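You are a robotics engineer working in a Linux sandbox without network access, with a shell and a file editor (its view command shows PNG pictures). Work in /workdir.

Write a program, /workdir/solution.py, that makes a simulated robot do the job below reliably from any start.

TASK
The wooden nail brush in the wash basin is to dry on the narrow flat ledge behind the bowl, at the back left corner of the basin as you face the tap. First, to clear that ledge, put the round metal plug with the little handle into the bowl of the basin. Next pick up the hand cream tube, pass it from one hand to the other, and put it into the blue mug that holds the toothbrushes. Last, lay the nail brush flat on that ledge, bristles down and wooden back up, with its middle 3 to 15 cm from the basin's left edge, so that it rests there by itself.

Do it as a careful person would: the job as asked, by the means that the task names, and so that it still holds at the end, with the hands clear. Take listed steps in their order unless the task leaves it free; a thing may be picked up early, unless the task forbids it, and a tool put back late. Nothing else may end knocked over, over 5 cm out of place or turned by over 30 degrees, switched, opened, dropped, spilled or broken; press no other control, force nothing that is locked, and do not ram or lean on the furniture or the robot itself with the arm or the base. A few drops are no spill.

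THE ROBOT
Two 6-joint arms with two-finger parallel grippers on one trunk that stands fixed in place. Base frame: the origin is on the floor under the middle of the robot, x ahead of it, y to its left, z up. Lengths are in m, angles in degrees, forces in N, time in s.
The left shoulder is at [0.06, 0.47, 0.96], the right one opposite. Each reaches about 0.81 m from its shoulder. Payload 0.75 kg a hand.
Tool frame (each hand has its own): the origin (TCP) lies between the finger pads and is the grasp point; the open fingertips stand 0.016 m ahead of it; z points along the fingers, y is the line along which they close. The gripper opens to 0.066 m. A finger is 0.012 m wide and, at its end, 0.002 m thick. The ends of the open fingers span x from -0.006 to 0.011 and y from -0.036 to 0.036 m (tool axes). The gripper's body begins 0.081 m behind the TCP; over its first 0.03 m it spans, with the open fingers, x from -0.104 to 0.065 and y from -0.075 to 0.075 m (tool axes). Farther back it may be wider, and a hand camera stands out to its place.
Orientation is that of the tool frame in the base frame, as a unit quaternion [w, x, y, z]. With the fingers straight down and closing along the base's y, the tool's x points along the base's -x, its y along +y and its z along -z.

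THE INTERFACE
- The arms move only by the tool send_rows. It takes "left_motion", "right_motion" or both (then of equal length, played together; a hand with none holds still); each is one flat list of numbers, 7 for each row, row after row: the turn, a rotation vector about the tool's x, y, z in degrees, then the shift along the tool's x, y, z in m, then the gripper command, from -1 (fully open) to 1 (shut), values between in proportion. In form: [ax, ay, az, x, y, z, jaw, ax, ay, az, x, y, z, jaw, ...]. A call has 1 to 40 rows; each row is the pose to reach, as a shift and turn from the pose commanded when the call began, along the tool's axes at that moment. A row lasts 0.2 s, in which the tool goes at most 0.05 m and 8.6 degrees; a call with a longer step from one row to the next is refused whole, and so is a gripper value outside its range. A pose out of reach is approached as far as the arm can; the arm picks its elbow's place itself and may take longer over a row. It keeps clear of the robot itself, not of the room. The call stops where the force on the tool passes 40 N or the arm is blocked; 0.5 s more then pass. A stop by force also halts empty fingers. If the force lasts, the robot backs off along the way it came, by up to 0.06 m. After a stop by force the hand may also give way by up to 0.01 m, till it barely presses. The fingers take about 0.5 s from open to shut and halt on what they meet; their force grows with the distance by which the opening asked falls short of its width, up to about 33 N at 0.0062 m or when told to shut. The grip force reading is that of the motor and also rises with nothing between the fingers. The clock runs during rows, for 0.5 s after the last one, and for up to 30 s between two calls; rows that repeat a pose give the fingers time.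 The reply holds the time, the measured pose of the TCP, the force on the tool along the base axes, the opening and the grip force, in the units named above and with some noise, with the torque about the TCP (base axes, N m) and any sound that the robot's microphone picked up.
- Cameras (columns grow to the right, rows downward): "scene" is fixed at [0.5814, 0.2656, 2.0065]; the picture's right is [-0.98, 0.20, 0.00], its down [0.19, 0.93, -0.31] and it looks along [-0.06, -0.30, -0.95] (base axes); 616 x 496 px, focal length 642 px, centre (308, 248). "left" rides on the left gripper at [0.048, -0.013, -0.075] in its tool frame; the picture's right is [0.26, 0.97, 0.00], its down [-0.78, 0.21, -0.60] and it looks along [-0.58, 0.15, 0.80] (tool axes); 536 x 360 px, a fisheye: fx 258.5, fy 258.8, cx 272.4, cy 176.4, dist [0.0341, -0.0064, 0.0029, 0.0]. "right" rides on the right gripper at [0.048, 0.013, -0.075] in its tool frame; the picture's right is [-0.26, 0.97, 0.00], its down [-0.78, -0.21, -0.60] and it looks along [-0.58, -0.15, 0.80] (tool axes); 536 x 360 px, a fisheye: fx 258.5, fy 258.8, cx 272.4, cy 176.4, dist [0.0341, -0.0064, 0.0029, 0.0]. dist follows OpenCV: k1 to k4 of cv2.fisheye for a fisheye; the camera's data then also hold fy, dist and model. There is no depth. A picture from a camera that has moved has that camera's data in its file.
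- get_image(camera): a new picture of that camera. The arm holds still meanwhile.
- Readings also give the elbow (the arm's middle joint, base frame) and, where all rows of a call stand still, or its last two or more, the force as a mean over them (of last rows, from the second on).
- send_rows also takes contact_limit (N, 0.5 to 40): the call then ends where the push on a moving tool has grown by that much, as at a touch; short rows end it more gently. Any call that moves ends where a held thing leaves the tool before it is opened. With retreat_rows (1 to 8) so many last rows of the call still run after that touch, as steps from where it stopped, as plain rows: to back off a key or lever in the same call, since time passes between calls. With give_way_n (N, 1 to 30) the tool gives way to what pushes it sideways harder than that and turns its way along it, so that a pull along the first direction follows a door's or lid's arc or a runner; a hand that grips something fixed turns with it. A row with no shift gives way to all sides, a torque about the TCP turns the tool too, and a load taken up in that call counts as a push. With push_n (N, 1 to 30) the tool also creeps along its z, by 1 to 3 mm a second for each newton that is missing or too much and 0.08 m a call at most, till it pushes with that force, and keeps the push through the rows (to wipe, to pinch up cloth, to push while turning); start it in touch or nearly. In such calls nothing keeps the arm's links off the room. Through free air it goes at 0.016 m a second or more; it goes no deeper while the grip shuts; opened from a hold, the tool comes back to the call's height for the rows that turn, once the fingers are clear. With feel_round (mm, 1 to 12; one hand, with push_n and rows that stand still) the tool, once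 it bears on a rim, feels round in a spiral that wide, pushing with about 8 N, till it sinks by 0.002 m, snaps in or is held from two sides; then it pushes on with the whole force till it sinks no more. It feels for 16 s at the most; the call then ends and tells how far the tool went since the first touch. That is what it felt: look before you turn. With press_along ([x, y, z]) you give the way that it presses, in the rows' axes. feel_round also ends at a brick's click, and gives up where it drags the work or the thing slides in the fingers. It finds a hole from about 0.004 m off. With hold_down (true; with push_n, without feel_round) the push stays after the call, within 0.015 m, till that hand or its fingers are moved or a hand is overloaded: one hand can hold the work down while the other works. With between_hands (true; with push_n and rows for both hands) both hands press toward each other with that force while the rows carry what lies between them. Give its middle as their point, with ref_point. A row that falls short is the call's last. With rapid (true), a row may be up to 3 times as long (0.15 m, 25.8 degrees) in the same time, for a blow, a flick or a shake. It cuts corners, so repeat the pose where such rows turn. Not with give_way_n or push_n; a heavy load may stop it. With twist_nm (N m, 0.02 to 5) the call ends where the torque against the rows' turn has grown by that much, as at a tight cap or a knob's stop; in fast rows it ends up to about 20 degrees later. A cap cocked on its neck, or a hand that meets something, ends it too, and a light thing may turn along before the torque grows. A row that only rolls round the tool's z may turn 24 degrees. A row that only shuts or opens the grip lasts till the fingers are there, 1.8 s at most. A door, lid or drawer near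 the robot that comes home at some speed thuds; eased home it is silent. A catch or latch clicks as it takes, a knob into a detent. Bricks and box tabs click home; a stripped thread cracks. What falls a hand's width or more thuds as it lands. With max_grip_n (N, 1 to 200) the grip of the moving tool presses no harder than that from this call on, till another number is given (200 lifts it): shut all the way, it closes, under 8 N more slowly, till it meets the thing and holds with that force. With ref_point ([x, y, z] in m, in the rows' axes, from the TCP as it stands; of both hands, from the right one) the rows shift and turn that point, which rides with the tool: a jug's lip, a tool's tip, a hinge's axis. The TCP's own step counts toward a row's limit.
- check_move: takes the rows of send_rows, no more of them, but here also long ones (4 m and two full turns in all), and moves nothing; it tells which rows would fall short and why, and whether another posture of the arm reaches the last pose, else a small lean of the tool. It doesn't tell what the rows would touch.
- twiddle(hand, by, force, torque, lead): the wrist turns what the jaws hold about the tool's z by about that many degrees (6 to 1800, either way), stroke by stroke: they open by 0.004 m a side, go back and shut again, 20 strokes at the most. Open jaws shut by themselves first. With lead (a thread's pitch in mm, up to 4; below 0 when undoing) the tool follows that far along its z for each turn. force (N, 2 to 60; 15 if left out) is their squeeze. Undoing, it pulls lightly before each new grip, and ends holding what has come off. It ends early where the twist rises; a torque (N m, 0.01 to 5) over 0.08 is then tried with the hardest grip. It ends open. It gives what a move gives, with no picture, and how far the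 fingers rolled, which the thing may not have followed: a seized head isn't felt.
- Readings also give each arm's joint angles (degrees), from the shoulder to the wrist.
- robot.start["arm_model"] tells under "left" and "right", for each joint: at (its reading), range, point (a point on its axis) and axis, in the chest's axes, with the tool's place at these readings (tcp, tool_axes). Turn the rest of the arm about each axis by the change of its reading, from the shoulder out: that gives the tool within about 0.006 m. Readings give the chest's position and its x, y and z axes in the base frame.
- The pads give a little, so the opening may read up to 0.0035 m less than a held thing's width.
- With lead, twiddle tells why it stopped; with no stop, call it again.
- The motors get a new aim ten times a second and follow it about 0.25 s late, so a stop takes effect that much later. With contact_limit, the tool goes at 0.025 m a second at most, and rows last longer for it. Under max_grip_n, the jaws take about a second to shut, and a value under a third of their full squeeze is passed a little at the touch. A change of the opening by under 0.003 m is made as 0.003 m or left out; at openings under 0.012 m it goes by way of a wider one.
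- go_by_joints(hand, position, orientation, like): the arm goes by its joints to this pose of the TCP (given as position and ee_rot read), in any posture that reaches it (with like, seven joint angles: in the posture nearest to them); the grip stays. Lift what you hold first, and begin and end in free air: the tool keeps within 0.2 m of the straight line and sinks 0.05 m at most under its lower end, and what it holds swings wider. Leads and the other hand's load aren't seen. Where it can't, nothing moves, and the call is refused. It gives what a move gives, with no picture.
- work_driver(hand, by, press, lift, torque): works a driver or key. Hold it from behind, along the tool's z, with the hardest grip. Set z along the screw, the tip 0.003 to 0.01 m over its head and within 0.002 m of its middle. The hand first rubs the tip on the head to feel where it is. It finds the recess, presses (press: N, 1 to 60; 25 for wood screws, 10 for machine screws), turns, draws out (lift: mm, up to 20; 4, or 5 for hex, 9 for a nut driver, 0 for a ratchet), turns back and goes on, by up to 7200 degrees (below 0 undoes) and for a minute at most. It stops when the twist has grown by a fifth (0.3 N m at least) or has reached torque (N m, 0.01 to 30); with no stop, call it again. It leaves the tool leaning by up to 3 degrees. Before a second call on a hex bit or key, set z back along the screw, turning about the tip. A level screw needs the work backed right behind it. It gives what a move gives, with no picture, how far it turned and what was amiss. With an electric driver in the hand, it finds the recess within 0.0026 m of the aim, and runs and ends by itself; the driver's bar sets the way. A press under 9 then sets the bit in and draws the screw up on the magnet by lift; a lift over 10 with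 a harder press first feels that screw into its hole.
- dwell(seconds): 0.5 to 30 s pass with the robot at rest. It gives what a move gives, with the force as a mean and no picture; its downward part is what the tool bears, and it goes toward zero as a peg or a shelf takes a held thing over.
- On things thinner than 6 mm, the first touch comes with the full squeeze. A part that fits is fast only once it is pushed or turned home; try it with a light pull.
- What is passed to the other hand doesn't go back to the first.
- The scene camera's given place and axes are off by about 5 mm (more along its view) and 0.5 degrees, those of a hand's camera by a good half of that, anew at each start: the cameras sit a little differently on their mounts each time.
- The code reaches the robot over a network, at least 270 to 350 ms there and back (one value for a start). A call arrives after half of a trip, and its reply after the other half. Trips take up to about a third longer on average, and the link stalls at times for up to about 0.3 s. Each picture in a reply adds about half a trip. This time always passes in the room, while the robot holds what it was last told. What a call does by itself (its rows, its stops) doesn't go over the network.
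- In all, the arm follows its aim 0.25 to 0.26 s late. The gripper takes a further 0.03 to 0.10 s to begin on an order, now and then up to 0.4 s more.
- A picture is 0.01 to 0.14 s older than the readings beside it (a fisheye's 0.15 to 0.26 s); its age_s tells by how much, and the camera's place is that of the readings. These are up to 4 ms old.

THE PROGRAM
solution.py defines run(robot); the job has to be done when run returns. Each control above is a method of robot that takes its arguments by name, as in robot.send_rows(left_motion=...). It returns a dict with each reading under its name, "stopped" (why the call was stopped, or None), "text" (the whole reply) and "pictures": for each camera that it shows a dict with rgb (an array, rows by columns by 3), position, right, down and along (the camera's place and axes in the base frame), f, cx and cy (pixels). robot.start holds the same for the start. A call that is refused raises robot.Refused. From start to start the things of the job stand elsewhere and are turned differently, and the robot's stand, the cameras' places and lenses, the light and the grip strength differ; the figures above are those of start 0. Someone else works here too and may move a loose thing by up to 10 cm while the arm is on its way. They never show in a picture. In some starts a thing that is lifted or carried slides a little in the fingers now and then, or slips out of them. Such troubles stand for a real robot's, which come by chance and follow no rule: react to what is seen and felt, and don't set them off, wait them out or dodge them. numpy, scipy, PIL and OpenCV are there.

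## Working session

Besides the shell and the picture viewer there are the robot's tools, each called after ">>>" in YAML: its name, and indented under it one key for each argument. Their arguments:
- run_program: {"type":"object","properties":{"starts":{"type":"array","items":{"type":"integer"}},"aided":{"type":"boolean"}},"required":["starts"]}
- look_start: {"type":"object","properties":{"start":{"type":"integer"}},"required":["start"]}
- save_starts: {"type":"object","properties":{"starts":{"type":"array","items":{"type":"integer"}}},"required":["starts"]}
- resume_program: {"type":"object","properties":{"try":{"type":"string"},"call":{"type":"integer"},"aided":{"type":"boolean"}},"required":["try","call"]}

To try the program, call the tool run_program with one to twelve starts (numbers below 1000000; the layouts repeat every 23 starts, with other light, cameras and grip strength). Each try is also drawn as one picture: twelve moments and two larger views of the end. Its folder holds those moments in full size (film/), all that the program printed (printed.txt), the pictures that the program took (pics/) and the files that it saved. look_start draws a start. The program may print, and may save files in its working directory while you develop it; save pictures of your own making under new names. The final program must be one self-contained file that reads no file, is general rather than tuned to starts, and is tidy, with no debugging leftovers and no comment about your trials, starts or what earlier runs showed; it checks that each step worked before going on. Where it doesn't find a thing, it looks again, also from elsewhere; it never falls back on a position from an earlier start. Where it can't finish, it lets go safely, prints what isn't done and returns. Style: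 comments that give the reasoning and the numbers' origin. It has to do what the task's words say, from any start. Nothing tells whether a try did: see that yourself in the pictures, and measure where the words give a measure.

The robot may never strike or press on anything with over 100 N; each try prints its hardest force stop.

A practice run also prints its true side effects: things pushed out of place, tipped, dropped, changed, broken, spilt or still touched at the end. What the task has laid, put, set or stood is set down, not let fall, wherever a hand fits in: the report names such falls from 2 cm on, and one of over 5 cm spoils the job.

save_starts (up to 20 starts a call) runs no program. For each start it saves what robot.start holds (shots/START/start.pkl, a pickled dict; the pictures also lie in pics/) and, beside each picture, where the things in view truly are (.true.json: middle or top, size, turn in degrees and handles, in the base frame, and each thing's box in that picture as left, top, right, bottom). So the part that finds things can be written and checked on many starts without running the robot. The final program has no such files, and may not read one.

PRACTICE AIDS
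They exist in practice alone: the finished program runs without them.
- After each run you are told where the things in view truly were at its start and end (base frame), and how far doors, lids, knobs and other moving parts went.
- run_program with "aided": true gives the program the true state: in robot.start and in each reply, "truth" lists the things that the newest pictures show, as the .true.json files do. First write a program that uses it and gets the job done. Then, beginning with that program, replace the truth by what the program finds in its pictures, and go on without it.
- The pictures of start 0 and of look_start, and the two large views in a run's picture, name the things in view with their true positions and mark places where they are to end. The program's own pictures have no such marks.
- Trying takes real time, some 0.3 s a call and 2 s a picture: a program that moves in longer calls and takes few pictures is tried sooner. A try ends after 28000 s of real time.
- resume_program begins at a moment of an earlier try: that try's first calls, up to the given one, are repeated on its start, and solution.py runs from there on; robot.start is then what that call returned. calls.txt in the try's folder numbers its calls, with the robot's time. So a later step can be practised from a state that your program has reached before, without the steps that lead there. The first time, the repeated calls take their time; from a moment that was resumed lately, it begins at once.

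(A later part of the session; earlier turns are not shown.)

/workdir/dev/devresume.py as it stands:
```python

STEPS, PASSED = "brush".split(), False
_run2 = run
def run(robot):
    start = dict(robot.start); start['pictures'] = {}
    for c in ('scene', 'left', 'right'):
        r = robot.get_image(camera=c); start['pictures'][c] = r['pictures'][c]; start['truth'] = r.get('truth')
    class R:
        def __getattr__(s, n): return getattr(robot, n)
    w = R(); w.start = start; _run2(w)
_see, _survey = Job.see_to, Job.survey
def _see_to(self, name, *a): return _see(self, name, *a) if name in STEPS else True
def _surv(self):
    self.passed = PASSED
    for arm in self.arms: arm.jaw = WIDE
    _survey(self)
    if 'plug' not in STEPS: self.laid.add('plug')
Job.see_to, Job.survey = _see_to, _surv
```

```bash
cd /workdir/dev; ls; cat mkres.sh; cat build.sh; wc -l p*.py
```

```text
aided.py
an.py
bak6
build.sh
cache.py
common.py
devdrop.py
devlog.py
devresume.py
devwrap.py
e1.py
e2.py
e3.py
ed.py
explib.py
fake.py
lg.py
lv.py
mkplan.py
mkres.sh
mont.py
old
p0_head.py
p1_view.py
p2_room.py
p3_things.py
p4_arm.py
p5_job.py
pk.py
pool.py
rv.py
t1.py
t10.py
t11.py
t12.py
t13.py
t14.py
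t15.py
t16.py
t17.py
t18.py
t19.py
t2.py
t20.py
t21.py
t22.py
t23.py
t24.py
t25.py
t26.py
t27.py
t28.py
t29.py
t3.py
t30.py
t31.py
t32.py
t33.py
t34.py
t35.py
t36.py
t37.py
t38.py
t39.py
t4.py
t40.py
t41.py
t42.py
t43.py
t44.py
t45.py
t46.py
t47.py
t5.py
t6.py
t7.py
t8.py
tl.py
x1.py
x2.py
#!/bin/bash
# mkres.sh 'steps' passed [more dev parts] : dev build for resume_program that only does some steps
cat > devresume.py <<EOT

STEPS, PASSED = "$1".split(), $2
_run2 = run
def run(robot):
    start = dict(robot.start); start['pictures'] = {}
    for c in ('scene', 'left', 'right'):
        r = robot.get_image(camera=c); start['pictures'][c] = r['pictures'][c]; start['truth'] = r.get('truth')
    class R:
        def __getattr__(s, n): return getattr(robot, n)
    w = R(); w.start = start; _run2(w)
_see, _survey = Job.see_to, Job.survey
def _see_to(self, name, *a): return _see(self, name, *a) if name in STEPS else True
def _surv(self):
    self.passed = PASSED
    for arm in self.arms: arm.jaw = WIDE
    _survey(self)
    if 'plug' not in STEPS: self.laid.add('plug')
Job.see_to, Job.survey = _see_to, _surv
EOT
shift; shift; ./build.sh devwrap.py "$@" devresume.py
#!/bin/bash
cd /workdir/dev; cat p0_head.py p1_view.py p2_room.py p3_things.py p4_arm.py p5_job.py "$@" > ../solution.py; python -c "import ast;ast.parse(open('/workdir/solution.py').read())"; wc -l ../solution.py
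  131 p0_head.py
  192 p1_view.py
  134 p2_room.py
  254 p3_things.py
  253 p4_arm.py
  871 p5_job.py
   12 pk.py
   24 pool.py
 1871 total
```

```bash
cd /workdir/dev; cat p5_job.py
```

```text
# ---------------------------------------------------------------- planning and moving

PAD_MIDDLE = 0.003  # the pads lie this far along the tool's x
OUT_OF_REACH = 1000  # the cost of a pose that an arm cannot take
BLOCKED = 25  # the cost of one in which the hand would be some millimetres inside something
LOOK_FROM = 0.11  # from here a thing shows whole between the fingers


def grasps(height, headings, pitches, roll, beyond=0.0, lean=0.0):
    """Tool poses in a thing's frame that have its axis at this height between the pads, so far beyond the TCP."""
    inset = np.multiply.outer(beyond, UP) + [PAD_MIDDLE, 0, 0]
    return Pose(np.multiply.outer(height, UP), about_x(lean) @ hand_axes(headings, pitches, roll)) @ Pose(-inset)


class Grip(NamedTuple):
    """Ways to take a thing."""
    tools: Pose  # in the thing's frame
    dislike: np.ndarray  # for each of them
    opening: float  # with which the hand comes
    widths: tuple  # the least and the most that the thing can measure between the shut fingers


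class Spots(NamedTuple):
    """Ways to set a thing down."""
    poses: Pose
    dislike: np.ndarray

    def sample(self, count):
        some = np.random.default_rng(0).permutation(len(self.dislike))[:count]
        return Spots(self.poses[some], self.dislike[some])


def drawn_back(tool, distance):
    return tool + -distance * tool.z


def unlikeness(tools, other, shift):
    """Below 1 for the tool poses that are within about that shift and 12 degrees of another."""
    return np.hypot(length(tools.p - other.p) / shift, length(turn_of(tools.R @ other.R.T)) / 12)


class Worker:
    """Two arms that look for things, take them and set them down without touching anything else."""

    def __init__(self, robot):
        self.robot = robot
        self.left, self.right = Arm(robot, "left"), Arm(robot, "right")
        self.left.other, self.right.other = self.right, self.left
        self.arms = self.left, self.right
        self.room = Room(locate_basin(View(robot.start["pictures"]["scene"])))
        self.cameras = {arm: HandCamera(arm, self.room) for arm in self.arms}
        self.scene_shift = np.zeros(3)
        self.laid = set()  # the things that were set down where they are; one that fell there is set down anew
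        self.seen_from = {}  # for each thing, the place of the camera that last showed it
        # What else may pass for a thing: its name, the place, and from where it does so (None: anywhere).
        self.decoys = [("plug", self.room.basin.at(BOWL_MIDDLE + [DRAIN, 0, 0]), None)]

    # ------------------------------------------------------------ getting about

    def costs(self, arm, way, opening=None, load=True):
        """How awkward each of many options is, and the posture in which it begins.

        way lists the tool poses that an option passes; each of them holds all options."""
        best, first = np.full(len(way[0].p), np.inf), np.zeros((len(way[0].p), 6))
        for bent in arm.bends:
            postures = np.array([arm.posture(tools, bent) for tools in way])
            cost = arm.strain(postures).max(0)
            usable = cost < 4
            cost[~usable] += OUT_OF_REACH
            if usable.any():
                cost[usable] += arm.balls(postures[:, usable], opening, load).crowding(self.room).max(0)
            # Without this, the hand might roll right round to reach the same pose.
            cost += np.abs(postures[0] - arm.angles)[:, 3:].sum(-1) / (300 if len(arm.bends) > 1 else 1000)
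            better = cost < best
            best[better], first[better] = cost[better], postures[0, better]
        for snag in arm.snags:
            best += 20 * np.exp(-unlikeness(way[-1], snag, 0.05) ** 2)
        return best, first

    def travel(self, arm, posture):
        """Go to a posture by the clearest of a few routes."""
        def raised(angles, lift):
            return arm.posture(arm.forward(angles) + lift, np.sign(angles[4]))

        lifts = [(0, 0, 0), (0, 0, 0.06), (-0.07, 0, 0.02), (-0.07, 0, 0.12)]
        routes = [[arm.angles, raised(arm.angles, first), raised(posture, last), posture]
                  for first in lifts for last in lifts]
        other = arm.other.balls(arm.other.angles)

        def cost(route):
            way = np.vstack([np.linspace(a, b, 12) for a, b in zip(route, route[1:])])
            balls = arm.balls(way)
            steps = length(np.diff(balls.places, axis=0)).mean(-1)
            close = balls.crowding(self.room, 0.015) + balls.crowding(other, 0.015)
            beyond = shortfall(np.minimum(way - LOWEST, HIGHEST - way), 3).sum(-1) + shortfall(way[:, 2], 38)
            return steps @ (1 + (close + beyond)[1:])

        route = min(routes, key=cost)
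        arm.swing([b for a, b in zip(route, route[1:]) if np.abs(b - a).max() > 0.5])

    def travel_to(self, arm, tool):
        self.travel(arm, self.costs(arm, [tool[None]])[1][0])

    def park(self, arm):
        """Wait beside the basin's front, out of the other hand's and the scene camera's way."""
        if arm is self.left:
            place = Pose([0.36, 0.42, 1.03], hand_axes(-40, 35))
        else:
            place = Pose([0.33, -0.29, 1.06], hand_axes(85, 60, 180))
        if length(place.p - arm.tool.p) > 0.03:
            self.travel_to(arm, place)

    # ------------------------------------------------------------ looking

    def overview(self, reply=None):
        view = View((reply or self.robot.get_image(camera="scene"))["pictures"]["scene"])
        view.camera += self.scene_shift
        return view

    def look(self, arm):
        return self.cameras[arm].look()

    def face(self, arm, point, distance=0.33, dip=40, heading=None):
        """Turn the open hand's camera on a point, looking down by about dip."""
        # Ten degrees off the tool's z, the camera sees past the fingertips.
        sight = unit(np.array([-0.18, 0.08 * arm.side, 1]))
        headings, pitches = grid(np.arange(-180, 180, 10), np.arange(20, 86, 5))
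        axes = hand_axes(headings, pitches, 0 if arm is self.left else 180)
        tools = Pose(point, axes) @ Pose(-arm.camera - distance * sight)
        cost, postures = self.costs(arm, [tools], WIDE)
        cost += ((90 - angle_between(axes @ sight, -UP) - dip) / 10) ** 2
        if heading is not None:
            cost += (wrap(headings - heading) / 30) ** 2
        rays = point - np.multiply.outer(np.linspace(0.07, distance, 14), axes @ sight)
        cost += (shortfall(self.room.distance(rays).min(0), 0.025) / 0.012) ** 2
        cost += arm.balls(postures, WIDE).crowding(arm.other.balls(arm.other.angles), 0.04)
        arm.jaw = WIDE
        self.travel(arm, postures[np.argmin(cost)])

    def lookouts(self):
        """Views of the basin: from above, then through the free hands from one place after another."""
        yield self.overview()
        left, right = self.left, self.right
        for arm, point, dip, heading in ((left, LEFT_LEDGE, 40, -10), (left, BOWL_MIDDLE + [0, 0.06, 0], 55, -40),
                                         (right, BOWL_MIDDLE - [0, 0.06, 0], 65, 40), (right, RIGHT_LEDGE, 45, 10),
                                         (left, LEFT_LEDGE, 50, -60), (left, BOWL_MIDDLE, 45, -90)):
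            if not arm.load:
                if not arm.other.load:
                    self.park(arm.other)
                self.face(arm, self.room.basin.at(point), dip=dip, heading=heading)
                yield self.look(arm)

    def spot_anew(self, name, view, within=np.inf):
        """Search a view for a thing, so far round where it last was, and note where it is."""
        spots = self.room.spots(name)
        if name in self.room.things:
            spots = spots[length((spots - self.room.things[name].p)[:, :2]) < within]
        thing = locate(name, view, spots, [place for taken_for, place, eye in self.decoys
                                           if taken_for == name and (eye is None or length(eye - view.camera.p) < 0.05)])
        if thing is not None:
            self.room.things[name], self.seen_from[name] = thing, view.camera.p
        return thing is not None

    def seek(self, name):
        if not any(self.spot_anew(name, view) for view in self.lookouts()):
            self.decoys = []  # it may be at one of these after all
            raise Trouble(f"the {name} is nowhere to be seen")

    def follow(self, name, view):
        """Bring a thing's pose up to date; False if the view does not show it."""
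        last = self.room.things[name]
        guess = last if lies_upright(last) else self.room.settled(name)
        thing, share = refit(name, self.room.past_others(name, view), guess)
        # Less proof will do for a thing that shows exactly where it is expected.
        if share < CONVINCING[name] * (0.7 if length(thing.p - last.p) < 0.005 else 1):
            return self.spot_anew(name, view, within=0.13)  # someone may move it by 0.1
        self.room.things[name], self.seen_from[name] = thing, view.camera.p
        return True

    def rule_out(self, name):
        self.decoys.append((name, self.room.mark(name), self.seen_from[name]))
        del self.room.things[name]

    def watch(self, arm, name):
        view = self.look(arm)
        if not self.follow(name, view):
            self.rule_out(name)
            raise Trouble(f"the {name} is no longer where it was")
        if name == "plug" and "tube" in self.room.things and length(self.room.mark("tube") - arm.tool.p) < 0.25:
            self.follow("tube", view)  # it stands right beside the hand's way, and tips easily
        return self.room.things[name]

    def survey(self):
        """Find everything. The scene camera's place is off by up to 2 cm, too much for fingertips
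        that work near the wall, so the left hand's camera tells where the basin really is."""
        self.park(self.right)
        self.face(self.left, self.room.basin.at(LEFT_LEDGE), heading=-20)
        close = self.look(self.left)
        basin = fit(BASIN_LOOK, [close], self.room.basin, (0.008, 0.008, 0), 0)
        if borne_out(BASIN_LOOK, [close], basin) > 0.4:
            self.scene_shift += basin.p - self.room.basin.p
            self.room.basin = basin
        above = self.overview(self.robot.start)
        for name in LOOKS:
            # From above, the tube's band is all but hidden.
            views = (close, above) if name == "tube" else (above, close)
            if not any(self.spot_anew(name, view) for view in views):
                with reported(f"looking for the {name}"):
                    self.seek(name)

    def check_hold(self, arm):
        """Measure how the load lies in the hand. It can slide and swing, but only between the pads."""
        views = [self.look(arm)]
        pads = arm.hold.inverse().p[2]
        thing = fit(LOOKS[arm.load], views, arm.tool @ arm.hold, (0.007, 0.002, 0.006), (3, 10, 3), pads, arm.tool.R)
        if borne_out(LOOKS[arm.load], views, thing) > 0.7 * CONVINCING[arm.load]:  # the fingers hide part of it
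            arm.hold = arm.tool.inverse() @ thing

    # ------------------------------------------------------------ taking and setting down

    def grasp_costs(self, arm, name, grip):
        """How awkward each of the ways to take a thing is, as it now lies."""
        thing, mark = self.room.settled(name), self.room.mark(name)
        way = [drawn_back(thing @ grip.tools, distance) for distance in (LOOK_FROM, 0.04, 0)]
        # On the way in, nothing should come between the camera and the thing.
        rays = mark + np.multiply.outer(np.linspace(0.3, 1, 8), [pose.at(arm.camera) - mark for pose in way])
        hidden = shortfall(self.room.distance(rays, but=name).min((0, 1)), 0.004) / 0.005
        with self.room.supposing(name, thing):
            return self.costs(arm, way, grip.opening)[0] + np.minimum(hidden ** 2, 8) + grip.dislike

    def judge(self, arm, name, grip, spots):
        """A function that gives grasp_costs, together with those of then setting the thing on one of the spots."""
        @cache
        def later(way):
            poses, dislike = spots.sample(600)
            cost = self.costs(arm, [poses @ grip.tools[way]], grip.opening)[0] + dislike
            return min(cost.min() - dislike.min(), 2 * BLOCKED)

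        def costs():
            cost = self.grasp_costs(arm, name, grip)
            if spots is None or cost.min() > OUT_OF_REACH:
                return cost
            return cost + [later(way) if cost[way] < cost.min() + 15 else 2 * BLOCKED for way in range(len(cost))]
        return costs

    def close_in(self, arm, name, watch, choose, opening):
        """Bring the open hand round a thing, looking anew at every step, as it may be moved meanwhile."""
        first = self.room.things[name]
        goal = choose(None)
        arm.jaw = WIDE
        self.travel_to(arm, drawn_back(goal, LOOK_FROM))
        leeway = np.array([0.003, 0.002, 0.004])  # the pads must meet the thing together
        for _ in range(14):
            thing = watch(arm, name)
            if abs(angle_between(thing.z, UP) - angle_between(first.z, UP)) > 30:
                raise Trouble(f"the {name} does not lie as it seemed to")
            goal = choose(goal)
            miss = goal.inverse().at(arm.tool.p)
            behind, aside = -miss[2], np.hypot(*miss[:2])
            if aside > 0.025 or length(turn_of(goal.R @ arm.tool.R.T)) > 12:
                arm.move(drawn_back(arm.tool, max(LOOK_FROM - behind, 0)))
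                arm.jaw = WIDE
                self.travel_to(arm, drawn_back(goal, LOOK_FROM))
                continue
            if (np.abs(miss) < leeway).all():
                return thing
            if behind < 0.01:
                leeway += 0.001  # the joints' friction may not let it get any nearer
            if aside > 0.004 + 0.2 * behind and behind > 0.01:
                distance = behind
            else:
                distance = 0.05 if behind > 0.08 else 0.025 if behind > 0.04 else 0
            arm.jaw = opening
            arm.move(drawn_back(goal, distance), pace=0.01 if distance else 0.004,
                     within=0.002 + 0.08 * distance if distance else None)
        raise Trouble(f"the {arm.name} hand did not get round the {name}")

    def take(self, arm, name, watch, choose, opening, widths):
        """Grip a thing. watch looks where it is, and choose gives the tool's pose for that."""
        thing = self.close_in(arm, name, watch, choose, opening)
        hold = arm.tool.inverse() @ thing
        arm.grip(0)
        if not widths[0] < arm.opening < widths[1]:
            shut = arm.opening
            arm.grip(opening)
            if shut < EMPTY:
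                self.rule_out(name)
            raise Trouble(f"the {arm.name} hand shut to {shut:.3f} m, which is not the {name}")
        del self.room.things[name]
        self.laid.discard(name)
        # Shutting has drawn the thing's axis to the middle between the pads.
        between = hold.p - hold.z * (hold.p @ hold.z)
< truncated lines 295-583 >
... LOOK_FROM)])
            giving, taking = left.balls(giver), right.balls(taker[0], 0.044)
            cost = (np.maximum(left.strain(giver), left.strain(leaving)) + right.strain(taker).max(0)
                    + giving.crowding(self.room, 0.025) + taking.crowding(self.room, 0.025)
                    + left.balls(giver, load=False).crowding(taking, 0.005))
            # Upright and low over the bowl, a tube that slips does no harm.
            astray = shortfall(FLOOR_HALF - 0.04, np.abs(tube.p - middle)[:, :2])
            cost += (length(astray) / 0.03) ** 2 + ((tube.p[:, 2] - RIM_HEIGHT) / 0.15) ** 2
            return -cost - (angle_between(tube.z, UP) / 25) ** 2 - (rows[:, 6] / 14) ** 2

        start, spread = [0.41, -0.03, 0.87, 90, 0, 0, 0], [0.03, 0.05, 0.03, 30, 12, 12, 12]
        found = {end: search(lambda rows: score(rows, end), start, spread, rounds=14) for end in (0, 180)}
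        end = max(found, key=lambda end: found[end][1])
        tube, grasp = layout(found[end][0][None], end)
        return tube[0], grasp[0]

    def feel_tube(self, arm):
        """The height on the tube at which a hand holds it.

        A slide hardly shows to that hand's camera. But above its band the tube is a wedge, 1 mm thinner
        for every 3.2 mm up it, so pads that are closer together lie flat on it at a known height."""
        tool = arm.hold.inverse()
        height = tool.at([PAD_MIDDLE, 0, 0])[2]
        if arm.opening < 0.026:
            before, height = height, 0.139 - 3.2 * arm.opening
            arm.hold = arm.hold @ Pose((before - height) * UP, about_z(wrap(heading_of(tool.y) - 90, 180)))
        return height

    def check_hold(self, arm):
        if arm.load == "tube":
            self.feel_tube(arm)
        else:
            super().check_hold(arm)

    def fit_held_tube(self, arm, look, view, shift, swing):
        """shift and swing are along the tube, across the pads and between them."""
        height = self.feel_tube(arm)
        guess = arm.tool @ arm.hold
        axes = np.c_[guess.z, arm.tool.y, np.cross(guess.z, arm.tool.y)]
        return fit(look, [view], guess, shift, swing, height, axes)

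    def see_held_tube(self, arm):
        """Where the other hand sees the tube that this one holds, by whichever end is not in the fingers."""
        view = self.look(arm.other)
        tube = self.fit_held_tube(arm, LOOKS["tube"], view, (0.006, 0.004, 0.005), (10, 12, 4))
        if borne_out([CRIMP if self.feel_tube(arm) < 0.08 else GREEN_BAND], [view], tube) < 0.35:
            raise Trouble(f"the tube is not where the {arm.name} hand should hold it")
        # The two arms disagree by some millimetres, so only the swing is taken over.
        pads = Pose(self.feel_tube(arm) * UP)
        arm.hold = Pose((arm.hold @ pads).p, arm.tool.R.T @ tube.R) @ pads.inverse()
        return tube

    def inspect_tube(self, arm):
        """Have the other hand look at the held tube from the side."""
        self.face(arm.other, (arm.tool @ arm.hold).at(0.06 * UP), 0.32, 20, heading_of(arm.tool.z) + 90 * arm.side)
        self.see_held_tube(arm)

    def offer_tube(self):
        """Bring the tube before the right hand. Returns where that hand sees it, and its grasp in the tube's frame."""
        left, right = self.left, self.right
        for _ in range(4):
            planned, grasp = self.plan_meeting(self.crimp_pitch())
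            self.travel(left, left.posture(planned @ left.hold.inverse(), 1))
            if self.feel_tube(left) > BELOW_CRIMP - 0.04:  # any nearer, and the two hands' fingers would meet
                print("The tube has slid so far that it leaves the right hand no room, and is gripped anew.")
                self.inspect_tube(left)
                self.set_down(left, self.ledge_spots("tube", Pose()))
                self.fetch("tube", (left,), band_grip)
                continue
            right.jaw = WIDE
            self.travel_to(right, drawn_back(left.tool @ left.hold @ grasp, LOOK_FROM))
            tube = self.see_held_tube(left)
            if length(turn_of(tube.R @ planned.R.T)) < 15:  # else it has swung on the way
                return tube, grasp
        raise Trouble("the left hand did not get to hold the tube still")

    def pass_tube(self):
        left, right = self.left, self.right
        offered, grasp = self.offer_tube()

        def watch_crimp(arm, name):
            views = [self.look(arm)]
            tube = fit([CRIMP], views, offered, 0.004, 3, BELOW_CRIMP)
            if borne_out([CRIMP], views, tube) < 0.35:
                raise Trouble("the tube has shifted in the left hand")
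            self.room.things[name], self.seen_from[name] = tube, views[0].camera.p
            return tube

        self.room.things["tube"] = offered
        try:
            self.take(right, "tube", watch_crimp, lambda last: self.room.things["tube"] @ grasp, 0.044, (0.004, 0.025))
        finally:
            self.room.things.pop("tube", None)
        self.let_go(left, WIDE)
        self.passed = True
        left.move(drawn_back(left.tool, 0.08))
        right.grip(0)  # with the other hand gone, it settles between the pads
        self.check_hanging()

    def plan_stowing(self, last=None):
        """Where the tube is to stand in the mug, and which way the wrist bends for that."""
        cost, postures = self.mug_costs(self.right.hold)
        spots = self.mug_spots()
        if last is not None:
            cost += angle_between(spots.x, last.x) / 5 + 10 * (postures[:, 4] * self.right.angles[4] < 0)
        best = np.argmin(cost)
        if cost[best] > OUT_OF_REACH:
            raise Trouble("the right hand cannot get the tube into the mug as it holds it")
        return spots[best], np.sign(postures[best, 4])

    def check_hanging(self):
        """Measure how the tube hangs in the right hand. Returns that hand's view past it."""
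        right = self.right
        view = self.look(right)
        tube = self.fit_held_tube(right, [PALE_BAND, CRIMP], view, (0.001, 0.002, 0.006), (3, 10, 3))
        if borne_out([PALE_BAND], [view], tube) > 0.2:
            right.hold, self.blind_at = right.tool.inverse() @ tube, 0
        elif abs(right.opening - self.blind_at) > 0.001:
            # When it has slid down, the fingers are so close together that they hide its band.
            self.blind_at = right.opening
            self.inspect_tube(right)
        return view.past((right.tool @ right.hold)(TUBE_SLICES))

    def aim_at_mug(self, spot):
        """Look at the tube and the mug, and plan anew."""
        view = self.check_hanging()
        # A mere sliver of it between the fingers, a sixth of the whole or less, would only mislead.
        if in_sight(LOOKS["mug"], view, self.room.things["mug"]) > 25 and not self.follow("mug", view):
            raise Trouble("the mug is no longer where it was")
        return self.plan_stowing(spot)

    def stow_tube(self):
        right = self.right
        spot, bent = self.plan_stowing()
        # From here the whole mouth of the mug shows above the fingers.
        tool = spot @ right.hold.inverse()
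        self.travel(right, right.posture(tool + (0.05 * UP - 0.11 * unit(tool.z * [1, 1, 0])), bent))
        spot, bent = self.aim_at_mug(spot)
        # The foot first keeps so far above the rim that a slide in the fingers does no harm. From
        # there, it shows between the fingers together with the rim.
        self.travel(right, right.posture((spot + (MUG_HEIGHT + 0.025) * UP) @ right.hold.inverse(), bent))
        for attempt in range(6):
            spot = self.aim_at_mug(spot)[0]
            tube = right.tool @ right.hold
            if attempt and length((tube.p - spot.p)[:2]) < 0.003 + 0.001 * attempt and angle_between(tube.z, UP) < 6:
                break
            right.move((spot + (MUG_HEIGHT + 0.008) * UP) @ right.hold.inverse(), pace=0.008, within=0.003)
        else:
            raise Trouble("the tube did not get over the mug")
        right.move(over_rim(spot @ right.hold.inverse()), pace=0.006, within=0.005)
        self.let_go(right, right.opening + 0.016)  # no wider, for the toothbrushes
        self.room.things["tube"] = spot
        right.move(drawn_back(right.tool, 0.09) + 0.02 * UP, pace=0.008)
        if not self.spot_in_mug(self.look(right)):
            raise Trouble("the tube does not show in the mug")

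    def move_tube(self):
        if "mug" not in self.room.things:
            self.seek("mug")
        if self.passed:
            self.fetch("tube", (self.right,), partial(crimp_grip, pitch=self.crimp_pitch()))
        else:
            self.fetch("tube", (self.left,), band_grip)
            self.pass_tube()
        self.stow_tube()

    def spot_in_mug(self, view):
        """Search a view for the tube in the mug, where only its crimp shows, 2 cm above the rim."""
        standing = self.room.things["mug"] + MUG_FLOOR * UP
        for heading in range(0, 180, 45):
            guess = Pose(standing.p, about_z(heading))
            tube = fit([CRIMP], [view], guess, (0.014, 0.014, 0.004), (4, 4, 20), CRIMP.z)
            miss = tube.at(CRIMP.z * UP) - standing.at(CRIMP.z * UP)
            if borne_out([CRIMP], [view], tube) > 0.35 and length(miss[:2]) < 0.042 and abs(miss[2]) < 0.015:
                self.room.things["tube"] = Pose(standing.p, tube.R)
                return True
        return False

    def spot_anew(self, name, view, within=np.inf):
        return super().spot_anew(name, view, within) or (name == "tube" and self.passed and self.spot_in_mug(view))

    def tube_is_in_mug(self):
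        return self.passed and length(self.room.things["tube"].p - self.room.things["mug"].p) < 0.02

    # ------------------------------------------------------------ the brush

    def move_brush(self):
        """A brush that has fallen over is righted by quarter turns, from its back by way of its side.
        Each puts one finger beneath it, which only finds room beyond the ledge's edge."""
        roll = abs(roll_of(self.room.things["brush"])) if "brush" in self.room.things else 0
        spots = self.brink_spots("brush", RESTS["brush"][roll // 180]) if roll else self.ledge_spots("brush", Pose())
        self.watch(self.carry("brush", (self.left,), spots), "brush")

    def brush_is_on_ledge(self):
        """Flat and bristles down on the ledge, with a centimetre to spare each way."""
        brush = self.room.basin.inverse() @ self.room.things["brush"]
        x, y, z = brush.p
        return ("brush" in self.laid and angle_between(brush.z, UP) < 10 and abs(z) < 0.015
                and LEDGE_EDGE + 0.02 < x < WALL - 0.02 and 0.04 < BASIN_HALF[1] - y < 0.14)

    # ------------------------------------------------------------ all of it

    def recover(self, name, afresh):
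        """Get the hands clear, and find the thing again unless one of them still holds it.

        With afresh, a thing that is still held is left in the bowl, to be gripped anew."""
        for arm in (self.right, self.left):
            if not arm.load:
                self.draw_clear(arm)
        for arm in (self.right, self.left):
            if arm.load:
                self.lift_clear(arm)
                if arm.load == "tube":
                    with reported("inspecting the tube"):
                        self.inspect_tube(arm)
                if afresh or arm.load != self.fetched:
                    self.leave_in_bowl(arm)
        if not (self.left.load or self.right.load):
            view = self.overview()
            for other in LOOKS:
                if other not in self.room.things:
                    self.spot_anew(other, view)
                elif other == "mug" or self.room.in_bowl(self.room.things[other].p):
                    self.follow(other, view)  # it may have been knocked aside
            if name not in self.room.things:
                self.seek(name)

    def see_to(self, name, move, is_done):
        """Carry out a step and check it, trying again from wherever things then are."""
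        troubled, stuck = name not in self.room.things, 0
        for _ in range(ATTEMPTS):
            with reported(f"moving the {name}"):
                if troubled:
                    stuck = stuck + 1 if self.left.load or self.right.load else 0
                    self.recover(name, afresh=stuck > 1)
                troubled = True
                if name not in self.room.things or not is_done():
                    move()
                if is_done():
                    return True
                troubled = False
        return False

    def leave_in_bowl(self, arm):
        """Set the load down in the bowl: in a way in which it rests, or else as it happens to hang."""
        balls, mark = LOAD_BALLS[arm.load], Pose(-MARKS[arm.load] * UP)
        hanging = Pose(R=hand_axes(0, [25, 45], 0 if arm.tool.x[2] < 0 else 180) @ arm.hold.R) @ mark
        hanging += np.outer((balls[:, 3] - hanging(balls[:, :3])[..., 2]).max(-1), UP)
        self.set_down(arm, self.bowl_spots(arm.load, *RESTS[arm.load], *hanging))

    def drop_in_bowl(self, arm):
        """The last resort: open the hand as low over the bowl's middle as it can get."""
        height, heading, pitch, roll = grid(np.arange(0.02, 0.2, 0.01), range(-180, 180, 30), (0, 20, 40), (0, 180))
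        tools = Pose(self.room.basin.at(BOWL_MIDDLE) + np.outer(height, UP), hand_axes(heading, pitch, roll))
        cost, postures = self.costs(arm, [tools], WIDE)
        self.travel(arm, postures[np.argmin(cost + height / 0.005)])
        self.let_go(arm, WIDE)

    def clear_hands(self):
        """Leave both hands empty and away from everything."""
        for arm in sorted(self.arms, key=lambda arm: arm.load is not None):
            for get_rid in (self.leave_in_bowl, self.drop_in_bowl):
                if arm.load:
                    with reported(f"emptying the {arm.name} hand"):
                        self.lift_clear(arm)
                        get_rid(arm)
            with reported(f"clearing the {arm.name} hand"):
                self.draw_clear(arm)

    def do(self):
        """Returns the steps that are not done."""
        steps = (("plug", self.move_plug, self.plug_is_in_bowl, "in the bowl"),
                 ("tube", self.move_tube, self.tube_is_in_mug, "in the mug"),
                 ("brush", self.move_brush, self.brush_is_on_ledge, "flat on the ledge"))
        self.survey()
        for name, move, is_done, _ in steps:
            if not self.see_to(name, move, is_done):
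                self.clear_hands()
        self.clear_hands()
        return [f"the {name} is not {place}" for name, _, is_done, place in steps
                if name not in self.room.things or not is_done()]


def run(robot):
    try:
        undone = Job(robot).do()
    except Trouble as trouble:
        undone = [f"the job had to be broken off, as {trouble}"]
    print("Not done: " + "; ".join(undone) + "." if undone else "The job is done.")
```

```bash
cd /workdir/dev; sed -n 290,590p p5_job.py
```

```text
            raise Trouble(f"the {arm.name} hand shut to {shut:.3f} m, which is not the {name}")
        del self.room.things[name]
        self.laid.discard(name)
        # Shutting has drawn the thing's axis to the middle between the pads.
        between = hold.p - hold.z * (hold.p @ hold.z)
        arm.load, arm.hold = name, hold + [0, -between[1], 0]

    def pick_up(self, name, grip, arms, spots=None):
        """Lift a thing with the hand that suits best, also for the spots that it is to go to. Returns that hand."""
        judges = {arm: self.judge(arm, name, grip, spots) for arm in arms}
        foreseen = {arm: judges[arm]().min() for arm in arms}
        arm = min(arms, key=foreseen.get)
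        if foreseen[arm] > 8 * BLOCKED:
            self.rule_out(name)  # another camera may tell otherwise
            raise Trouble(f"there is no getting at the {name} where it seems to be")
        tried = []

        def choose(last):
            tools, cost = self.room.things[name] @ grip.tools, judges[arm]()
            if cost.min() > 2 * foreseen[arm] + BLOCKED:
                raise Trouble(f"the {arm.name} hand cannot get at the {name}")
            if last is not None:  # a change of mind costs a detour
                cost = cost + np.minimum(unlikeness(tools, last, 0.03), 1) * (4 + cost.min() / 2)
            tried[:] = [tools[np.argmin(cost)]]
            return tried[0]

        self.park(arm.other)
        try:
            self.take(arm, name, self.watch, choose, grip.opening, grip.widths)
        except Trouble:
            arm.snags += tried
            raise
        arm.move(arm.tool + 0.025 * UP, pace=0.008)
        self.check_hold(arm)
        return arm

    def set_down(self, arm, spots):
        """Lower the load onto the best of some spots, let go and draw the hand back."""
        name, opening = arm.load, min(arm.opening + 0.021, WIDE)
        for _ in range(3):
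            planned = arm.hold
            cost, postures = self.costs(arm, [spots.poses @ planned.inverse()], opening, load=False)
            best = np.argmin(cost + spots.dislike)
            if cost[best] > BLOCKED:
                raise Trouble(f"the {arm.name} hand cannot set the {name} down as it holds it")
            spot = spots.poses[best]
            self.travel(arm, arm.posture((spot + 0.035 * UP) @ planned.inverse(), np.sign(postures[best, 4])))
            self.check_hold(arm)
            if length(turn_of(arm.hold.R @ planned.R.T)) < 8:  # else it has swung on the way
                break
        arm.move((spot + 0.012 * UP) @ arm.hold.inverse(), pace=0.008, within=0.004)
        arm.move(spot @ arm.hold.inverse(), pace=0.004, within=0.003)
        self.let_go(arm, opening)
        self.room.things[name] = spot
        self.laid.add(name)
        # A hand that lies flat in the bowl has to rise as it draws back.
        rises = np.array([0.01, 0.05, 0.09])
        way = [drawn_back(arm.tool, share * LOOK_FROM) + share * np.outer(rises, UP) for share in (0.15, 1)]
        arm.move(way[-1][np.argmin(self.costs(arm, way)[0] + rises / 0.02)], pace=0.01)

    def spots(self, name, places, dislike, rests):
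        """A thing at some places in the basin's frame, turned every way and in any of some rests, of
        which the first is liked best. dislike judges its place, and how far it reaches to and fro."""
        flips = (0,) if all(map(lies_upright, rests)) else (0, 180)
        place, rank, yaw, flip = grid(range(len(places)), range(len(rests)), range(-180, 180, 10), flips).astype(int)
        rests = Pose([rest.p for rest in rests], [rest.R for rest in rests])
        poses = Pose(places[place], about_z(yaw)) @ rests[rank] @ Pose(R=about_z(flip))
        body, radius = poses(LOAD_BALLS[name][:, :3]), LOAD_BALLS[name][:, 3].max()
        dislike = dislike(poses.p, body[..., 0].min(-1) - radius, body[..., 0].max(-1) + radius)
        for other, thing in self.room.things.items():
            if other != name:  # room for a finger beside whatever lies there
                gap = block_gap((thing.inverse() @ self.room.basin)(body), *BLOCKS[other][0]).min(-1) - radius
                dislike += (shortfall(gap, 0.03) / 0.01) ** 2
        liked = dislike < dislike.min() + 4
        return Spots(self.room.basin @ poses[liked], (dislike + 4 * rank)[liked])

    def bowl_spots(self, name, *rests):
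        """Near the middle, along the bowl, and off the drain, whose round edge would be taken for the plug's."""
        def dislike(place, front, back):
            x, y, _ = (place - BOWL_MIDDLE).T
            drain = shortfall(np.hypot(x - DRAIN, y), 0.065)
            return np.hypot(x, y) / 0.1 + (back - front) / 0.04 + (drain / 0.015) ** 2

        x, y = grid(np.arange(-0.06, 0.061, 0.02), np.arange(-0.14, 0.141, 0.02))
        return self.spots(name, BOWL_MIDDLE + np.c_[x, y, 0 * x], dislike, rests)

    def ledge_spots(self, name, *rests):
        def dislike(place, front, back):
            # The brush is to lie 3 to 15 cm from the left edge, so 9 cm leaves most room for error.
            tight = np.hypot(shortfall(front, LEDGE_EDGE + 0.01), shortfall(WALL - back, 0.03))
            return (tight / 0.015) ** 2 + ((BASIN_HALF[1] - place[:, 1] - 0.09) / 0.04) ** 2

        x, inset = grid((0.152, 0.158, 0.164), (0.07, 0.09, 0.11))
        return self.spots(name, np.c_[x, BASIN_HALF[1] - inset, 0 * x], dislike, rests)

    def brink_spots(self, name, *rests):
        """With its middle only just on the ledge, and an end out over the bowl."""
        y = BASIN_HALF[1] - np.array([0.09, 0.11, 0.13])
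        return self.spots(name, np.c_[0 * y + LEDGE_EDGE + 0.014, y, 0 * y], lambda place, front, back: 0 * front, rests)

    @staticmethod
    def let_go(arm, opening):
        arm.load = None
        arm.grip(opening)

    def lift_clear(self, arm):
        """Raise a load straight up from wherever it was stopped, till there is room round it."""
        lifts = np.arange(0.02, 0.15, 0.01)
        tools = arm.tool + np.outer(lifts, UP)
        cost = arm.balls(arm.posture(tools, np.sign(arm.angles[4]))).crowding(self.room, 0.015) + lifts / 0.05
        arm.move(tools[np.argmin(cost)], pace=0.008)

    def draw_clear(self, arm):
        """Get an empty hand out from wherever it was stopped."""
        fingers = arm.tool([[0, side * arm.opening / 2, 0] for side in (-1, 1)])
        near = min(self.room.distance(fingers).min(), arm.other.balls(arm.other.angles).distance(fingers).min())
        if near < 0.04:
            arm.move(drawn_back(arm.tool, 0.08) + 0.01 * UP, pace=0.008)
        self.park(arm)


# ---------------------------------------------------------------- the job

MUG_HEIGHT, MUG_FLOOR = 0.105, 0.005
KNOB, BAND, BELOW_CRIMP, BACK = 0.021, 0.037, 0.105, 0.026  # the heights at which things are gripped
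ATTEMPTS = 10


def plug_grip(plug):
    if lies_upright(plug):
        heading, pitch = grid(range(-180, 180, 6), range(25, 56, 5))
        return Grip(grasps(KNOB, heading, pitch, 0, 0.004), 0, 0.046, (0.004, 0.022))
    # Tipped over, it has its knob underneath, so it is taken across its disc.
    heading, pitch, roll = grid(range(-180, 180, 15), range(110, 171, 15), (0, 180))
    return Grip(grasps(0.002, heading, pitch, roll, 0.007), 0, WIDE, (0.04, 0.052))


def band_grip(tube):
    """Low on the tube, which leaves the crimp for the other hand."""
    if lies_upright(tube):
        heading, pitch, beyond = grid(range(-180, 180, 5), range(45, 71, 5), (0, 0.007))
    else:
        heading, pitch, beyond = grid([*range(-120, -59, 10), *range(60, 121, 10)], range(60, 101, 5), (0.004, 0.009))
    # The other hand will come along the crimp. If that points across this hand, it has to come
    # askew to miss this one, the less so the flatter this one lies.
    across = shortfall(54 + 1.45 * (pitch - 55), np.abs(wrap(heading, 180))) / 15
    return Grip(grasps(BAND, heading, pitch, 0, beyond), across ** 2 + beyond / 0.01, 0.052, (0.02, 0.04))


def any_tube_grip(tube):
    """For a tube that is only to be shifted, and may lie tight against something."""
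    if lies_upright(tube):
        return band_grip(tube)
    height, heading, pitch, roll = grid((0.012, BAND, 0.062), range(-180, 180, 15), range(50, 131, 10), (0, 180))
    return Grip(grasps(height, heading, pitch, roll, 0.009), np.abs(height - BAND) / 0.01, 0.056, (0.02, 0.044))


def crimp_grip(tube, pitch):
    """High on the tube and with the camera on top, which is how the right hand gets it into the mug."""
    if lies_upright(tube):
        return Grip(grasps(BELOW_CRIMP, [0, 180], pitch, 180), 0, 0.044, (0.004, 0.025))
    # Lying, it can only be pinched by its narrow sides, with the very fingertips.
    return Grip(grasps(0.092, [-90, 90], pitch, 180, 0.01), 0, 0.062, (0.03, 0.048))


def over_rim(tool):
    """The fingers reach about 8 mm below their middle, and must not come down on the mug's rim."""
    return tool + shortfall(tool.p[..., 2:], RIM_HEIGHT + MUG_HEIGHT + 0.012) * UP


def roll_of(brush):
    """How far the brush has rolled about its length, to the nearest quarter turn."""
    return 90 * round(np.arctan2(brush.y[2], brush.z[2]) / (np.pi / 2))


def brush_grip(brush):
    """From above and along the brush, however it lies. To be turned over, it is taken by its end.
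    Near the bowl's side, the hand has to lean away from that and to grip less deeply."""
    roll = roll_of(brush)
    heading, pitch, offset, beyond, lean = grid((0, 180), np.arange(15, 71 if roll else 61, 5), (0, 0.036) if roll else (0,),
                                                (0.002, 0.008), np.arange(-30, 31, 10))
    tools = grasps(0.018 if roll else BACK, heading, pitch, 0, beyond, lean - roll)
    tools += np.outer(offset * np.cos(np.radians(heading)), [-1, 0, 0])
    return Grip(tools, (lean / 10) ** 2 + beyond / 0.004, 0.054, (0.028, 0.044))


GRIPS = {"plug": plug_grip, "tube": any_tube_grip, "brush": brush_grip}


class Job(Worker):
    def __init__(self, robot):
        super().__init__(robot)
        self.passed = False
        self.fetched = None  # the thing that was last taken for its step, rather than to be put aside
        self.blind_at = 0  # the opening at which the tube's band was last hidden from the right camera

    # ------------------------------------------------------------ any thing

    def grip_for(self, name):
        return GRIPS[name](self.room.things[name])

    def hands_for(self, name):
        """Once passed on, the tube stays with the right hand, unless it has rolled out of that hand's reach."""
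        kept = name == "tube" and self.passed and self.grasp_costs(self.right, name, self.grip_for(name)).min() < 50
        return (self.right,) if kept else self.arms

    def in_the_way(self, name, grip, arms):
        """What has to be put aside before these hands can take a thing so: another, the thing itself, or None."""
        def cost(grip, arms):
            return min(self.grasp_costs(arm, name, grip).min() for arm in arms)

        worthwhile = cost(grip, arms) - 20  # five balls' worth of touching
        if worthwhile < 0:
            return None
        gains = {name: worthwhile - cost(self.grip_for(name), self.hands_for(name))}
        for other in GRIPS.keys() & self.room.things.keys() - {name}:
            with self.room.supposing(other, None):
                gains[other] = worthwhile - cost(grip, arms)
        best = max(gains, key=gains.get)
        return best if gains[best] > 0 else None

    def make_way(self, other, name, arms, grip_for):
        """Shift one thing to a spot in the bowl that lets these hands take another, or that same one."""
        spots = self.bowl_spots(other, *RESTS[other]).sample(600 if other == name else 1500)
        if other == name:
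            for index, pose in enumerate(spots.poses):
                with self.room.supposing(name, pose):
                    spots.dislike[index] += min(self.grasp_costs(arm, name, grip_for(pose)).min() for arm in arms)
        else:
            room = length(spots.poses.at(MARKS[other] * UP) - self.room.mark(name))
            spots.dislike[:] += (shortfall(room, 0.2) / 0.03) ** 2
        self.fetched = None
        self.set_down(self.pick_up(other, self.grip_for(other), self.hands_for(other), spots), spots)

    def fetch(self, name, arms, grip_for, spots=None):
        """The hand that holds a thing; if none does, one of these picks it up."""
        for arm in self.arms:
            if arm.load == name:
                return arm
        grip = grip_for(self.room.things[name])
        other = self.in_the_way(name, grip, arms)
        if other:
            self.make_way(other, name, arms, grip_for)
            raise Trouble(f"the {other} had to be put aside first")
        self.fetched = name
        return self.pick_up(name, grip, arms, spots)

    def carry(self, name, arms, spots):
        """Bring a thing to one of the spots. Returns the hand that did so."""
        arm = self.fetch(name, arms, GRIPS[name], spots)
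        self.set_down(arm, spots)
        return arm

    # ------------------------------------------------------------ the plug

    def move_plug(self):
        self.watch(self.carry("plug", self.arms, self.bowl_spots("plug", *RESTS["plug"])), "plug")

    def plug_is_in_bowl(self):
        return "plug" in self.laid and self.room.in_bowl(self.room.things["plug"].p)

    # ------------------------------------------------------------ the tube

    def mug_spots(self):
        """The tube just over the mug's floor, on the side that the toothbrushes lean away from, at any turn."""
        place = self.room.things["mug"].p + [-0.007, 0.006, MUG_FLOOR + 0.006]
        return Pose(place, about_z(np.arange(-180, 180, 3)))

    def mug_costs(self, hold):
        tools = self.mug_spots() @ hold.inverse()
        way = [over_rim(tools + height * UP) for height in (0.13, 0.09, 0.045, 0)]
        return self.costs(self.right, way, 0.03, load=False)

    def crimp_pitch(self):
        """How the right hand must hold the tube to get it upright into the mug."""
        pitches = np.arange(56, 85, 4)
        cost = [self.mug_costs(crimp_grip(Pose(), pitch).tools[0].inverse())[0].min() for pitch in pitches]
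        return pitches[np.argmin(cost + ((pitches - 72) / 20) ** 2)]

    def plan_meeting(self, pitch):
        """Where the left hand offers the tube, and the right hand's grasp in the tube's frame."""
        left, right = self.left, self.right
        middle = self.room.basin.at(BOWL_MIDDLE)

        def layout(rows, end):
            grasp = grasps(BELOW_CRIMP, end + rows[:, 6], pitch, 180)
            tube = Pose(rows[:, :3], about_z(rows[:, 3] - end) @ about_x(rows[:, 4]) @ about_y(rows[:, 5]))
            return tube, grasp

        def score(rows, end):
            tube, grasp = layout(rows, end)
            giver = left.posture(tube @ left.hold.inverse(), 1)
            leaving = left.posture(drawn_back(tube @ left.hold.inverse(), 0.08), 1)
            taker = np.array([right.posture(drawn_back(tube @ grasp, distance), 1) for distance in (0, LOOK_FROM)])
            giving, taking = left.balls(giver), right.balls(taker[0], 0.044)
            cost = (np.maximum(left.strain(giver), left.strain(leaving)) + right.strain(taker).max(0)
                    + giving.crowding(self.room, 0.025) + taking.crowding(self.room, 0.025)
                    + left.balls(giver, load=False).crowding(taking, 0.005))
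            # Upright and low over the bowl, a tube that slips does no harm.
            astray = shortfall(FLOOR_HALF - 0.04, np.abs(tube.p - middle)[:, :2])
            cost += (length(astray) / 0.03) ** 2 + ((tube.p[:, 2] - RIM_HEIGHT) / 0.15) ** 2
```

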